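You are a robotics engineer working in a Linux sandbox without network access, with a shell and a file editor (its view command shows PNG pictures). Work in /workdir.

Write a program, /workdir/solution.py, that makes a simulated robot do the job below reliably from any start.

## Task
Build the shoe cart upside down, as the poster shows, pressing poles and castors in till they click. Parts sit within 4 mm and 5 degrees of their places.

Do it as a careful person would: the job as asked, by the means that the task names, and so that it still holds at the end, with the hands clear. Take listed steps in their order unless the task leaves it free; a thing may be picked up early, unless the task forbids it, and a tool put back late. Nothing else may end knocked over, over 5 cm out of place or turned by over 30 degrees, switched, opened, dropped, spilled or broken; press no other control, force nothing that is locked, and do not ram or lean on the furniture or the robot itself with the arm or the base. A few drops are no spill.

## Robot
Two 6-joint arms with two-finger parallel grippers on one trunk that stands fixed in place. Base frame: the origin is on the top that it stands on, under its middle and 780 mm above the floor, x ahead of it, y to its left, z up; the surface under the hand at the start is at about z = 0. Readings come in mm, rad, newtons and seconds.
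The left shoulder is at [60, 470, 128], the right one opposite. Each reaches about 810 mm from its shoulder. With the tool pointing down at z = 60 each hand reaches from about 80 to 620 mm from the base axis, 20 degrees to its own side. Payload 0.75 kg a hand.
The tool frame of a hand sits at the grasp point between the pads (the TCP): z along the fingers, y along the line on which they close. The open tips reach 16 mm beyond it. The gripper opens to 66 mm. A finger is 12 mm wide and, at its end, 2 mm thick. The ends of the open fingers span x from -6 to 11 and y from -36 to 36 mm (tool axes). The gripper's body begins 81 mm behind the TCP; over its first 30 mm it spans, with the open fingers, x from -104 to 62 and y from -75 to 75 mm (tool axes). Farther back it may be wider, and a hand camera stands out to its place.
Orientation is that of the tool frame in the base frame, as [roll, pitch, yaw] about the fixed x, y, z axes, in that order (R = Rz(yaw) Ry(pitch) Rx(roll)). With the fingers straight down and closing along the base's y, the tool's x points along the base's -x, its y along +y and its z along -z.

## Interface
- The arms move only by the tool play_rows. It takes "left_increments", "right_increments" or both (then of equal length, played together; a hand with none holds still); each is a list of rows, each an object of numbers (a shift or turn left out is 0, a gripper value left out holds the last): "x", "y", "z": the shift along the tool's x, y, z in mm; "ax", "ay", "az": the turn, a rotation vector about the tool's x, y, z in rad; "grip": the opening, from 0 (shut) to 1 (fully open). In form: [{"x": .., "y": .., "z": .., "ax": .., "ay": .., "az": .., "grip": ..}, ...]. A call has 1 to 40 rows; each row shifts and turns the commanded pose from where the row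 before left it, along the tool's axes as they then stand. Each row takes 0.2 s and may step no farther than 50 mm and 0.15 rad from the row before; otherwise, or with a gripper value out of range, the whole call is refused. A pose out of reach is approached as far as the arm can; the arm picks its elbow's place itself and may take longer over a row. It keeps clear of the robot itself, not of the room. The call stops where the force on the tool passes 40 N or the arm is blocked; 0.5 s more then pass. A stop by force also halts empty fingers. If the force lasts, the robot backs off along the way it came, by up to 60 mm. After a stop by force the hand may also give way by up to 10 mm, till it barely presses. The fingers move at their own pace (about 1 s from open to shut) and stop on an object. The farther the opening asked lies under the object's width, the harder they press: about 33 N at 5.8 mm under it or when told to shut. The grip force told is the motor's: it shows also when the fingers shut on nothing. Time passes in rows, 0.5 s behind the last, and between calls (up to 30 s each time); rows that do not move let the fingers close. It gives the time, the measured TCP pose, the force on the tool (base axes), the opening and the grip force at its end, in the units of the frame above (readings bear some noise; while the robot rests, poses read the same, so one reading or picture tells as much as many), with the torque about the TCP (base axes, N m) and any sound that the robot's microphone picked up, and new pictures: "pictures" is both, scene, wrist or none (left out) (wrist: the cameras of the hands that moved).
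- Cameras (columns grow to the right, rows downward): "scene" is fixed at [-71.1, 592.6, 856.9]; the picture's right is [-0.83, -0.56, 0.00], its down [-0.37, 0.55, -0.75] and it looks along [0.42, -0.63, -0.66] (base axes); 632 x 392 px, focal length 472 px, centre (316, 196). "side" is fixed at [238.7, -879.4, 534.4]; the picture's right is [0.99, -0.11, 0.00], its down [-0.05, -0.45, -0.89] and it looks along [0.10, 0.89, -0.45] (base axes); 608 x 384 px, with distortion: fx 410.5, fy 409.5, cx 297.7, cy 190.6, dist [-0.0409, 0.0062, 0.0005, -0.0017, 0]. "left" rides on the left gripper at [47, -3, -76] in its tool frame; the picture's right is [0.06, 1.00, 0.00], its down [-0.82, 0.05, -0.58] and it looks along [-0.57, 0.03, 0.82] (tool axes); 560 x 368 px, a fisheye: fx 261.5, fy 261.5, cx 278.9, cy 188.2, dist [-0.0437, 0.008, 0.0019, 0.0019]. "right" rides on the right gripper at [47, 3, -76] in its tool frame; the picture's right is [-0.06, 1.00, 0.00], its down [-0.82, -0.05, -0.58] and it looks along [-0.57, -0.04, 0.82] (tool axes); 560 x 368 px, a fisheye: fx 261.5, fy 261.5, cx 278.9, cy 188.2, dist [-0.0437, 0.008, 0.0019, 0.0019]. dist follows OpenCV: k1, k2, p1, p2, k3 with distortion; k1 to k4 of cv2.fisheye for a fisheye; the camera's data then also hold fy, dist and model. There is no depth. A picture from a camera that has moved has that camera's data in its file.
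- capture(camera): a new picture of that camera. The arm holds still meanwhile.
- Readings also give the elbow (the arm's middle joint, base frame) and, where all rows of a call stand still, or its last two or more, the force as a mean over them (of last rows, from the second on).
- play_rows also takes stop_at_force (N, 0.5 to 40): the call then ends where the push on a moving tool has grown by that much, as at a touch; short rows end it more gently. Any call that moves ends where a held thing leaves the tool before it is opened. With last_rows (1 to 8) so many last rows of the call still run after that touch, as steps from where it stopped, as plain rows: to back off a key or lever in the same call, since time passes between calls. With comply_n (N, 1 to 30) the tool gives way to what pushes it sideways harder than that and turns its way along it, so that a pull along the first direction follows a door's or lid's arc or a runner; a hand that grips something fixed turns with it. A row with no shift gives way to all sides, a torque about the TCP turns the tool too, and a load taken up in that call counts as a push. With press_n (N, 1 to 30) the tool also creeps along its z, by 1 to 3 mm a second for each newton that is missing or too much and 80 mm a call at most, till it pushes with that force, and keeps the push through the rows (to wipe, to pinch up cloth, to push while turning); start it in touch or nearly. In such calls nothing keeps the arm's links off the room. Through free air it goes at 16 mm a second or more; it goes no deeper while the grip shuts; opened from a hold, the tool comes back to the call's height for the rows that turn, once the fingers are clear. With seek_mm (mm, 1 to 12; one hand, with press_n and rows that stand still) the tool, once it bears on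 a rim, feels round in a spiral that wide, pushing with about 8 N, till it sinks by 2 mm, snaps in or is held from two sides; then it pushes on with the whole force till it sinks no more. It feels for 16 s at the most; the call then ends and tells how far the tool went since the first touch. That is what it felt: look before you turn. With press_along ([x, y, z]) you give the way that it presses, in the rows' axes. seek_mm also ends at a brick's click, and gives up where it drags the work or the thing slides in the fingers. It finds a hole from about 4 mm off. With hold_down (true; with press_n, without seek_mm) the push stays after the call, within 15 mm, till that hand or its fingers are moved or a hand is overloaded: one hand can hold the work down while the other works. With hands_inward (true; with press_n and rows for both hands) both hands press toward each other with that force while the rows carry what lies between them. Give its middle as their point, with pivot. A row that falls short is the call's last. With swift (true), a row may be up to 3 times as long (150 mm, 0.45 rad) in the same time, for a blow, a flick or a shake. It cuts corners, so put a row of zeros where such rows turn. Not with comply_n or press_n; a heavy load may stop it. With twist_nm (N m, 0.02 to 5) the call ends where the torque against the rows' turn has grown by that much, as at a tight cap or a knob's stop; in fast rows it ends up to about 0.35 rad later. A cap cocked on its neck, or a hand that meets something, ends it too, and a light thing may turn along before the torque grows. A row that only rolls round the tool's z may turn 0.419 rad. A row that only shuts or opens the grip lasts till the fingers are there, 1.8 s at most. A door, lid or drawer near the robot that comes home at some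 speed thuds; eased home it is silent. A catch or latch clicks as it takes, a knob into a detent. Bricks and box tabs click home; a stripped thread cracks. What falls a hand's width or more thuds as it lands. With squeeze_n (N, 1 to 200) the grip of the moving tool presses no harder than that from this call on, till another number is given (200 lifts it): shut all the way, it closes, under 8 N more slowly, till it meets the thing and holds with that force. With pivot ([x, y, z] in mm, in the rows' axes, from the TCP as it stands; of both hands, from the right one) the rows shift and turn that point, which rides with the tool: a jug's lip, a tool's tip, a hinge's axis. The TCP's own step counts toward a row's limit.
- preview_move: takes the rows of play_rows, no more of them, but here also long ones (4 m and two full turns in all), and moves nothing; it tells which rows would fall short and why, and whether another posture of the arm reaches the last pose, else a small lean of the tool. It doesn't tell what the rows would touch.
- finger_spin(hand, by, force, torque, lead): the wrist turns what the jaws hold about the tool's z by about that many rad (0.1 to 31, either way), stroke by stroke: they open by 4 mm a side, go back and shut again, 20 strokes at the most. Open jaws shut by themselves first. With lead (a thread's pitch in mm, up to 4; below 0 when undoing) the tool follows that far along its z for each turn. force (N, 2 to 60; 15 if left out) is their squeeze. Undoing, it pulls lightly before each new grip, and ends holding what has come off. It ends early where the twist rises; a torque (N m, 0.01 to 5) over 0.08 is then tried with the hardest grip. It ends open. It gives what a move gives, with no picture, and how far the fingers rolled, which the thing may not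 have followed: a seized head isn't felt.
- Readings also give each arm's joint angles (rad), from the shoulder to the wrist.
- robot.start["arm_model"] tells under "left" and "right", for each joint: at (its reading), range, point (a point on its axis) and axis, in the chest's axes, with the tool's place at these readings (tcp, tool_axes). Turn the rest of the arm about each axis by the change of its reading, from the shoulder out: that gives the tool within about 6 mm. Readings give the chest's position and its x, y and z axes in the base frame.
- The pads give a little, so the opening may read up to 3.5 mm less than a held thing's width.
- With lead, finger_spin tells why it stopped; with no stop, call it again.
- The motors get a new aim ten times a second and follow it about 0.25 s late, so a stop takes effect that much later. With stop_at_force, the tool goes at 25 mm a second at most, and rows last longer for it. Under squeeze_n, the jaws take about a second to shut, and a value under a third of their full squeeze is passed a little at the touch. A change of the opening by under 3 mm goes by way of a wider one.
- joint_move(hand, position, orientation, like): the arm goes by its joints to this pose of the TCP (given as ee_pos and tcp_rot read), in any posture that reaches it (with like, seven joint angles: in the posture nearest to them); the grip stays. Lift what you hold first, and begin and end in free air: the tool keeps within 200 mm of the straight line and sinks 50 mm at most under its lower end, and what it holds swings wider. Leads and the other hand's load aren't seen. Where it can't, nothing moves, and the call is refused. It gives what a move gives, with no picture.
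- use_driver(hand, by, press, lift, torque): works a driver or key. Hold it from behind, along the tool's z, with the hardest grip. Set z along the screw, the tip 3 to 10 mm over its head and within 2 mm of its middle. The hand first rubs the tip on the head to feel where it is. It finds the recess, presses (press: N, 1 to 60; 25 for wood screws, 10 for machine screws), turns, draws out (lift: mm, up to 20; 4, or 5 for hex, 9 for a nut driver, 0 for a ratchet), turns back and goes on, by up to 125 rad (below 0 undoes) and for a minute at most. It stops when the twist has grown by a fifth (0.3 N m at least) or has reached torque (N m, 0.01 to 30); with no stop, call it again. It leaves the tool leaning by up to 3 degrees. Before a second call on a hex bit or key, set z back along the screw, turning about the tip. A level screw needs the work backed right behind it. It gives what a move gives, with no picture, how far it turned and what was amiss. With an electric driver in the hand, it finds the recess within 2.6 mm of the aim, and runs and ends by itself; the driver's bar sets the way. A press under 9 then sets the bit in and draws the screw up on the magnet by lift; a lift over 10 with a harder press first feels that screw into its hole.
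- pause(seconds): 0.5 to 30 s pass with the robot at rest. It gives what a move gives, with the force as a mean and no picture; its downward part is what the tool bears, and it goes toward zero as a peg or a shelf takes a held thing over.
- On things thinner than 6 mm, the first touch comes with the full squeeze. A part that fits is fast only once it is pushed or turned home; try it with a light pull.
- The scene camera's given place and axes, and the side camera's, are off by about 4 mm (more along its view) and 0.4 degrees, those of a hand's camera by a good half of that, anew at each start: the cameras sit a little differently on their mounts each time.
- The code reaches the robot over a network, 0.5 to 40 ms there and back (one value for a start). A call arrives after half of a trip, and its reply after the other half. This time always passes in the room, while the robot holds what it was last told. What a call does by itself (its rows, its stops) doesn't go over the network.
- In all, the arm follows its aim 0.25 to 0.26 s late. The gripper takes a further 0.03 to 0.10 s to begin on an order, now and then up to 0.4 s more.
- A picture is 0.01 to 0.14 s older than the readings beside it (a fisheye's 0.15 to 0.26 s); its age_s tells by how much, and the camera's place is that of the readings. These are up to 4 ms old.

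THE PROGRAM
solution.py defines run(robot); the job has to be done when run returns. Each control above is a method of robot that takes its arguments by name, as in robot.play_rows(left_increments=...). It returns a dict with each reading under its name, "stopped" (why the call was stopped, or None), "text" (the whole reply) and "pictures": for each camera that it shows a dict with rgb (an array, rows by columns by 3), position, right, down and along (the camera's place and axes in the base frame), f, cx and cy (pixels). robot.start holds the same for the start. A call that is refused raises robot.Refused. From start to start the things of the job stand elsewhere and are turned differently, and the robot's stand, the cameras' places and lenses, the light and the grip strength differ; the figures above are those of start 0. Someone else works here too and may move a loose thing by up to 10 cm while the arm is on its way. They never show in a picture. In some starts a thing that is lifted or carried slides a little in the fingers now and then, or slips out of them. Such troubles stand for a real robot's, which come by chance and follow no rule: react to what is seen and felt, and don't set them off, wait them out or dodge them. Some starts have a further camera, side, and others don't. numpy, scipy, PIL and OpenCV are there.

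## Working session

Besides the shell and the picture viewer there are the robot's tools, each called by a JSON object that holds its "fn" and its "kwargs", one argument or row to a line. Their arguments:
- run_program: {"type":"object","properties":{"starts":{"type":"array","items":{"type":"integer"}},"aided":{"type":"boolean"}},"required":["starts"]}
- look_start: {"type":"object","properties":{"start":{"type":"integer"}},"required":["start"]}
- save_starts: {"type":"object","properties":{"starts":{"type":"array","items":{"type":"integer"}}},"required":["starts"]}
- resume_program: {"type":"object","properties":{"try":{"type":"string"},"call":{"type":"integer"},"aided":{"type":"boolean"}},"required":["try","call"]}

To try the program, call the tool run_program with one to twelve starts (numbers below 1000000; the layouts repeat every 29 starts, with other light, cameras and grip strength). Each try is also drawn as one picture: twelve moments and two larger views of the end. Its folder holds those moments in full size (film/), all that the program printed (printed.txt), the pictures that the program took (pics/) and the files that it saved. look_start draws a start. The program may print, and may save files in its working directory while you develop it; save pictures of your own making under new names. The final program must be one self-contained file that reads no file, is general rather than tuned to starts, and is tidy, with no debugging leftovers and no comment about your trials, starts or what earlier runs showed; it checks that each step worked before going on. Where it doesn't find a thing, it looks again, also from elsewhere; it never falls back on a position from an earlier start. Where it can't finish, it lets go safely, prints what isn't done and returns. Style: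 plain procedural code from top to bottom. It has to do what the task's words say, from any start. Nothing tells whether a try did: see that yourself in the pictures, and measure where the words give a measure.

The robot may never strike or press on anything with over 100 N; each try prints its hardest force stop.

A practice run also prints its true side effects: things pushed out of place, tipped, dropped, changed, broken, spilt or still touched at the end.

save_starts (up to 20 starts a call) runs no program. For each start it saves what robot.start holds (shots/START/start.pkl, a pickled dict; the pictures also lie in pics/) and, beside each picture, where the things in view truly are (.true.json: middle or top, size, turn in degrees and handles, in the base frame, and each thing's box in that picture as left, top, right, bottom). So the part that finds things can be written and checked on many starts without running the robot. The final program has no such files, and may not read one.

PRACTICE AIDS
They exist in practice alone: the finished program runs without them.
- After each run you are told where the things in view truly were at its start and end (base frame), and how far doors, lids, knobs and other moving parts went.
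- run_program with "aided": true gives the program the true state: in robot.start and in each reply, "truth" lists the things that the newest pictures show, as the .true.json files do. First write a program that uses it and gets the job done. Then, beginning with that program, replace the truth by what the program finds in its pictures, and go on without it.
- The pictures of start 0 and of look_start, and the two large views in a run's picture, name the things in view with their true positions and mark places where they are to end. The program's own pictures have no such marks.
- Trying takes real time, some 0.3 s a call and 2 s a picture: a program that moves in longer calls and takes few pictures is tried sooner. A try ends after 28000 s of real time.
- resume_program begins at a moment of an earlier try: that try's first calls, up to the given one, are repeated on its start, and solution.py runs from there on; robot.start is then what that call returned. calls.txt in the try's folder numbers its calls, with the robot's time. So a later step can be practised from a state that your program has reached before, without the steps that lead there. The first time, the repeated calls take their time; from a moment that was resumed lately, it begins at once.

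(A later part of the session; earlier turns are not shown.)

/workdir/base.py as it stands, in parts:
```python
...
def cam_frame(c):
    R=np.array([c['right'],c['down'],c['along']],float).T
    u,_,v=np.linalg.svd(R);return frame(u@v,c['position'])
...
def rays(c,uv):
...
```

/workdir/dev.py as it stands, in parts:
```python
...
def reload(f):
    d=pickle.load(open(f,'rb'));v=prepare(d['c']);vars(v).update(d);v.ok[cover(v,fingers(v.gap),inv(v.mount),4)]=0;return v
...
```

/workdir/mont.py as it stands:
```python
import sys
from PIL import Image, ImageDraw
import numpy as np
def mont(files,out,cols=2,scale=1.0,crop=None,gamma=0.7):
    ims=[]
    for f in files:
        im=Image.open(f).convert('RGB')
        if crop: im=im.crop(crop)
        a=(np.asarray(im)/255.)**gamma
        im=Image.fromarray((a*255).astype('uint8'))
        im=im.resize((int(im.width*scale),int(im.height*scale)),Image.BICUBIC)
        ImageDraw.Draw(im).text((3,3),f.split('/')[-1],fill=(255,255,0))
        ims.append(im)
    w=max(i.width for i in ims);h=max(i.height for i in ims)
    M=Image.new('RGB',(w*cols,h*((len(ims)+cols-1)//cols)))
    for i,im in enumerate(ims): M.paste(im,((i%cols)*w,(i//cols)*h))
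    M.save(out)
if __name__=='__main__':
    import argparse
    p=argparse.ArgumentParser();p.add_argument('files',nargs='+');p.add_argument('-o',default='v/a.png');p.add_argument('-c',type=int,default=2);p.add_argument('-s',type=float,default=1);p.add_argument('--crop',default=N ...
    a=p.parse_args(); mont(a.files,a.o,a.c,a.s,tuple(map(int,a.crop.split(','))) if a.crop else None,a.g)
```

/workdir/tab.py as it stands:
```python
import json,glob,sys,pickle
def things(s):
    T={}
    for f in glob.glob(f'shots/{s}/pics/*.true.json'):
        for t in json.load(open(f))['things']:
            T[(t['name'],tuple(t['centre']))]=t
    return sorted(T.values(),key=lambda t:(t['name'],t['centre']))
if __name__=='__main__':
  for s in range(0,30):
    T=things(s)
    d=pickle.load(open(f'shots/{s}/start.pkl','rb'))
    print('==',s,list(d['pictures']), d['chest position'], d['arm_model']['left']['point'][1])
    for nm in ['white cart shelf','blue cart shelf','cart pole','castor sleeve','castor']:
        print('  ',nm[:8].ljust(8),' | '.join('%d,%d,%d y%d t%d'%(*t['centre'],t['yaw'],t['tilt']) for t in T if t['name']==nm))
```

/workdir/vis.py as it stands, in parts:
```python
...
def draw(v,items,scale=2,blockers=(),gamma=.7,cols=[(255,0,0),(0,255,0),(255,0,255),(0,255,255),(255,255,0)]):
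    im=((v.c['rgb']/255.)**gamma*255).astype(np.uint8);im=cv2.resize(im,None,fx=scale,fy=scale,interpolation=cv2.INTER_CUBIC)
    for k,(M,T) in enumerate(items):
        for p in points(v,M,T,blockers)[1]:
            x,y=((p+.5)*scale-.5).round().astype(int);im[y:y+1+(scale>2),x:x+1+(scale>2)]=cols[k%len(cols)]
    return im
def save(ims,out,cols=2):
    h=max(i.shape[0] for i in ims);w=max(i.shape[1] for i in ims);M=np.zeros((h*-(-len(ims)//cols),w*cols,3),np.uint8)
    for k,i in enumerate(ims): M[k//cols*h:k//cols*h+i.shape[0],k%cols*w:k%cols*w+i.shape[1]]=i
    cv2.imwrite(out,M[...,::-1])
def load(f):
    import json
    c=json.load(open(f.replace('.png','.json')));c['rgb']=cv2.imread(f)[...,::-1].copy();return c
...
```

View /workdir/v/a.png

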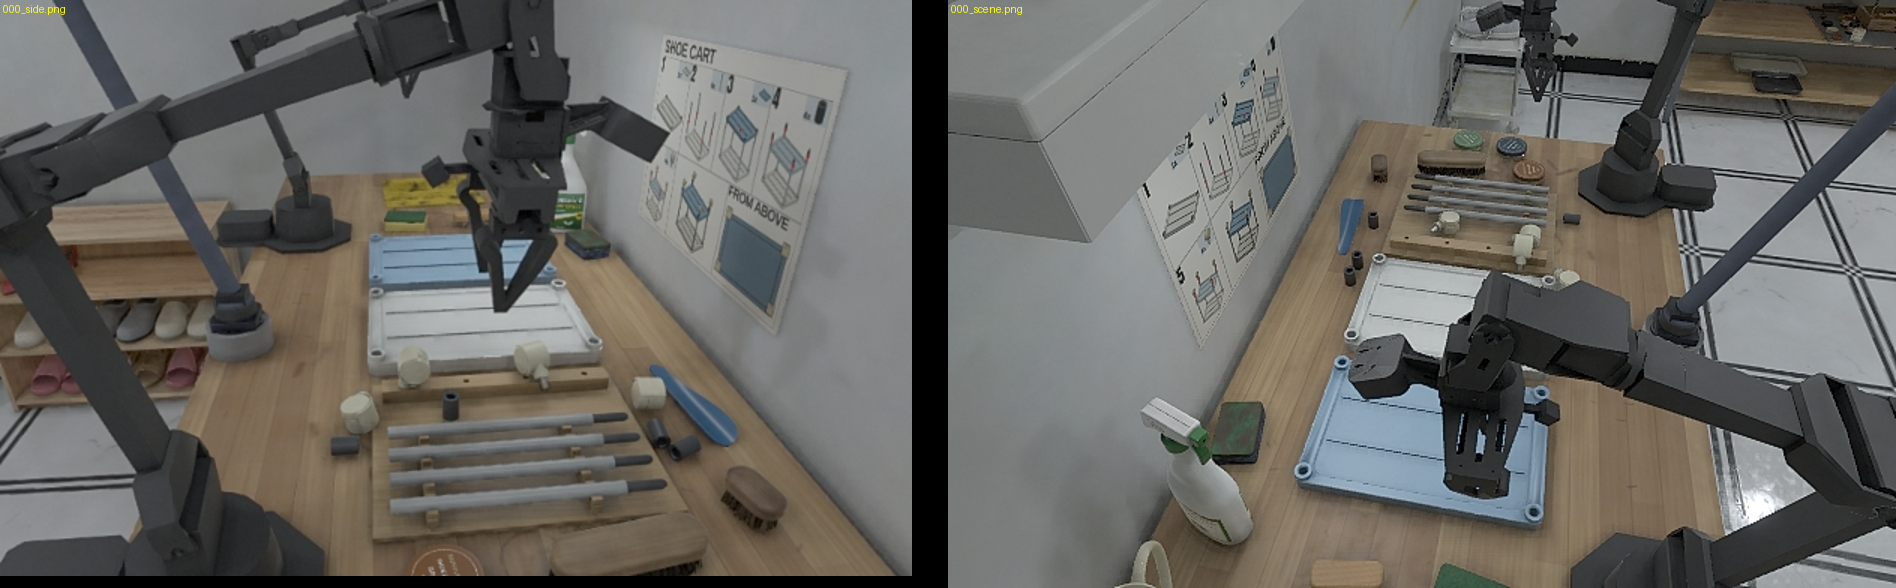

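```bash
cd /workdir; python -c "
import json
for s in range(0,40,2):
    a=json.load(open(f'shots/{s}/pics/000_scene.json'));b=json.load(open(f'shots/{s}/pics/000_side.json'))
    print(s,[round(x) for x in a['position']],round(a['f']),a.get('model'),[round(x) for x in b['position']],round(b['f']))
"; python mont.py $(for s in 1 2 4 5 6 7 8 9 12 21 25 33; do echo shots/$s/pics/000_scene.png; done) -s 0.78 -c 4
```

```text
0 [-71, 593, 857] 472 None [239, -879, 534] 410
2 [-254, 1117, 1383] 538 None [-5, -805, 453] 410
4 [193, 600, 963] 380 None [151, -770, 448] 416
6 [13, 440, 1011] 358 None [313, -868, 558] 376
8 [-51, 466, 982] 363 None [277, -915, 394] 400
10 [-106, -374, 1013] 345 None [132, -845, 601] 372
12 [-76, 820, 1175] 512 None [-28, -1105, 682] 500
14 [95, 544, 991] 416 None [232, -896, 392] 426
16 [-150, 685, 1255] 538 None [302, -895, 448] 397
18 [43, 575, 969] 363 None [126, -800, 563] 378
20 [-2, 479, 979] 360 None [65, 908, 428] 422
22 [-80, 478, 959] 404 None [158, -854, 420] 401
24 [-62, 560, 875] 474 None [-170, -1397, 868] 500
26 [-53, -473, 977] 373 None [33, 901, 396] 496
28 [-13, 643, 885] 385 None [11, -847, 417] 440
30 [228, 746, 887] 409 None [267, -870, 574] 378
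32 [-174, 738, 1177] 505 None [175, -1200, 597] 500
34 [6, 456, 980] 346 None [198, -829, 372] 431
36 [202, 658, 950] 391 None [289, -884, 500] 392
38 [-64, 529, 893] 408 None [-134, -1443, 904] 500
```

View /workdir/v/a.png

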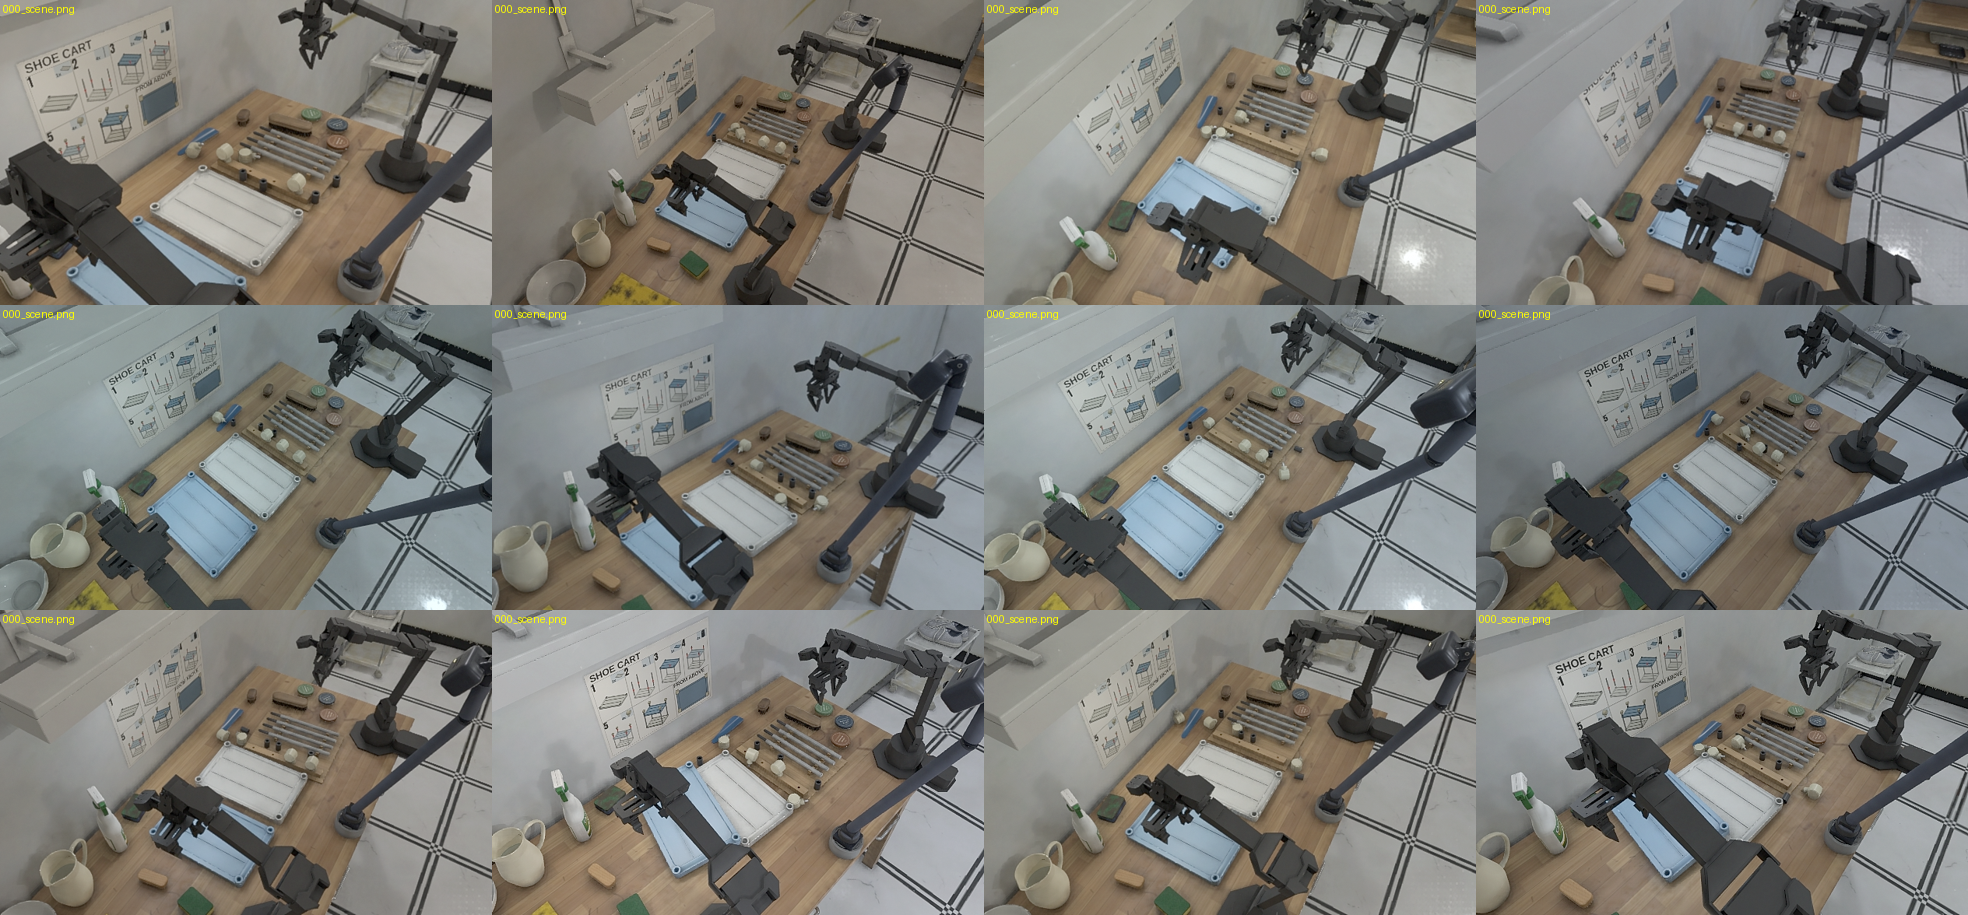

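```bash
cd /workdir; python -c "
from dev import *
def hit(f,uv,y=0):
    c=load(f);T=cam_frame(c);d=rays(c,np.array(uv,float))@T[:3,:3].T;return (T[:3,3]+d*((y-T[1,3])/d[:,1:2])).round()
print(hit('shots/0/pics/000_side.png',[(160,200),(45,0),(182,225),(138,225),(160,214),(160,238)]))
print(hit('shots/7/pics/000_scene.png',[((945-492)/.78,(360-305)/.78),((915-492)/.78,(380-305)/.78),((835-492)/.78,(545-305)/.78)]))
print(hit('shots/2/pics/000_scene.png',[((895-492)/.78,(68)/.78),((880-492)/.78,(75)/.78),((822-492)/.78,(190)/.78)]))
import tab
for s in (0,4,7,11,25):
    print(s,[(t['name'],[round(x) for x in t['centre']],[round(x) for x in t.get('size',[])]) for t in tab.things(s) if 'cart' not in t['name'] and 'castor' not in t['name']])
print(open('runs/011_start0/out.txt').read()[:2500])
"
```

```text
[[  12.    0.   82.]
 [-139.    0.  516.]
 [  54.    0.   10.]
 [ -50.   -0.   17.]
 [   6.    0.   44.]
 [  -4.   -0.  -23.]]
[[-136.    0.  711.]
 [ -92.    0.  656.]
 [   7.    0.  103.]]
[[-127.    0.  714.]
 [ -92.    0.  678.]
 [   5.    0.  100.]]
0 [('lid of the brown polish', [280, -480, 16], [79, 77, 10]), ('sponge', [290, 500, 16], [])]
4 [('sponge', [290, 600, 16], [])]
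7 [('sponge', [290, 500, 16], [])]
11 [('sponge', [290, 500, 16], []), ('spray bottle trigger', [616, 462, 225], [])]
25 [('sponge', [290, 550, 16], [])]
[0] mount [0.9 0.6 0.5] 0.5
[0] mount [-2.4 -0.5 -0.9] 0.43
[2] [57.7  0.2 85.1 -1.3 81.8  5.6]
[5] sight right white 0.68 [129.4 189.7] [11.3 -1.7 -0. ] [-1.9 -2.3  0. ]
[5] sight right blue 0.79 [67.3 85.4] [11.3 -1.7 -0. ] [-1.9 -2.3  0. ]
[5] [ 30.   24.8  57.   18.3  93.8 -77.3]
[8] sight right white 0.73 [142.8 196.9] [ 0.6  1.4 -0.1] [ 1.   0.1 -0.2]
[8] sight right blue 0.81 [ 83.2 102.3] [ 0.6  1.4 -0.1] [ 1.   0.1 -0.2]
[8] [ 86.1   5.2  88.9 -25.6  76.3  73. ]
[11] sight right white 0.76 [178.8 236.4] [-7.9  6.1 -2.4] [0.7 1.2 0.3]
[11] sight right blue 0.73 [ 88.3 120.4] [-7.9  6.1 -2.4] [0.7 1.2 0.3]
[11] [ 66.6  16.6  85.3 -27.5  64.6 -39. ]
[14] sight right white 0.8 [160.5 200.9] [ 1.   1.2 -2.5] [-0.5 -0.3  0.1]
[14] sight right blue 0.8 [109.7 136.5] [ 1.   1.2 -2.5] [-0.5 -0.3  0.1]
[14] [ 60.  -31.5 102.6  -3.9  83.9   6.1]
[17] sight right white 0.72 [ 97.7 136. ] [-1.  -2.5 -0.8] [-0.4  0.5 -1. ]
[17] sight right blue 0.76 [52.1 68.8] [-1.  -2.5 -0.8] [-0.4  0.5 -1. ]
[17] no ik (420, -130, 340)
[17] no ik (520, -170, 150)
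[17] [ 96.1 -10.5 126.8 -48.6  53.2  91.7]
[20] sight right white 0.68 [124.5 181.9] [-1.4  0.5  1.4] [-0.2  0.   0.3]
[20] sight right blue 0.59 [52.5 88.9] [-1.4  0.5  1.4] [-0.2  0.   0.3]
[21] [ 48.  -11.8  97.6  -0.9  86.    5.9]
[24] sight left white 0.73 [136.4 185.9] [-8.2  0.7 -0.6] [-3.6  1.7  3.8]
[24] sight left blue 0.83 [151.5 182.7] [-8.2  0.7 -0.6] [-3.6  1.7  3.8]
[24] [ 22.4  15.5  69.5  10.   93.5 -94.3]
[27] sight left white 0.72 [108.4 150.3] [-2.3  2.1  6.4] [ 1.6  0.4 -0.8]
[27] sight left blue 0.83 [128.8 155.2] [-2.3  2.1  6.4] [ 1.6  0.4 -0.8]
[27] [ 87.5 -10.4 106.6 -28.6  77.1  82.2]
[30] sight left white 0.66 [130.6 197.9] [-0.4 -0.7  2.8] [0.3 0.4 0.3]
[30] sight left blue 0.77 [160.9 208.6] [-0.4 -0.7  2.8] [0.3 0.4 0.3]
[30] [ 61.8  10.4  93.2 -27.   75.7 -25.2]
[33] sight left white 0.73 [103.5 141.7] [-0.9  1.5 -1.4] [ 0.1  0.5 -0.3]
[33] sight left blue 0.79 [135.3 171.5] [-0.9  1.5 -1.4] [ 0.1  0.5 -0.3]
[33] [ 38.8 -42.7 107.6   0.3  92.2 -11.5]
[36] sight left white 0.71 [ 91. 129.] [1.8 1.5 1.5] [ 0.4 -0.3  0.8]
[36] sight left blue 0.83 [129.1 155.6] [1.8 1.5 1.5] [ 0.4 -0.3  0.8]
[36] no ik (420, -130, 340)
[36] [  14.9   42.3   45.7   24.   105.1 -117.3]
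[39] sight left white 0.64 [108.2 169.4] [0.8 2.2 1.6] [ 0.5  0.1 -0.5]
[39] sight left blue 0.8 [126.5 158. ] [0.8 2.2 1.6] [ 0.5  0.1 -0.5]
[39] [100.8 -26.2 139.9 -47.4  61.2  95.7]
[42] sight left white 0.67 [117.3 174.3
```

```bash
cd /workdir; python -c "
from dev import *
import glob
ims=[draw(reload(f),[],1) for f in sorted(glob.glob('runs/015_start0/view_*.pkl'))][:9]
save(ims,'v/a.png',3)"; cat runs/015_start0/solution.py
```

```text
import sys;sys.path.insert(0,'/workdir')
from dev import *
def up(T,z): return frame(p=(0,0,z))@T
def back(T,z): return T@frame(p=(0,0,-z))
def run(robot):
    dev_begin(robot,500);restore('011_start0/state.pkl');h=S.h='right';o='left'
    T=frame(aim(0,D(45)),(271,-173,59))
    follow(h,[near(h,up(back(T,50),100)),near(h,back(T,50))]);keep(snap(h));straight(h,back(T,15));straight(h,T,8);log(err(h,T));keep(snap(h))
    grip(h,0);log(S.r['right_finger_gap'],S.r['right_grasp_force']);straight(h,up(T,120),10);keep(snap(h));tell('castor ','wheel')
    for dip in (90,110,0,45):
        follow(h,[near(h,frame(aim(D(-10),D(dip)),(330,-173,200)))]);keep(snap(h))
    T=frame(aim(D(10),D(45)),(300,0,80));follow(h,[near(h,up(T,100))]);straight(h,up(T,-25),6);log(err(h,T));q=S.q[h].copy();keep(snap(h))
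    for f in (8,16,24):
        push(h,q,[0,0,-f]);keep(snap(h));log(f,err(h,T),S.r['right_mean force'])
    push(h,q,[0,0,0]);straight(h,up(T,40));keep(snap(h));straight(h,up(T,-25));grip(h,66);straight(h,up(T,120))
    # the one on its side: wheel centre (193,-223,22), stem toward +y
    T=frame(aim(D(-90),D(88)),(193,-223,26))
    follow(h,[near(h,up(T,150))]);straight(h,up(T,60));keep(snap(h));straight(h,T,8);log(err(h,T));keep(snap(h))
    grip(h,0);log(S.r['right_finger_gap'],S.r['right_grasp_force']);keep(snap(h));straight(h,up(T,150),10);keep(snap(h))
    T=frame(aim(D(50),D(5)),(230,-96,100));follow(h,[near(h,up(T,100))]);keep(snap(h));tell('castor ','wheel')
```

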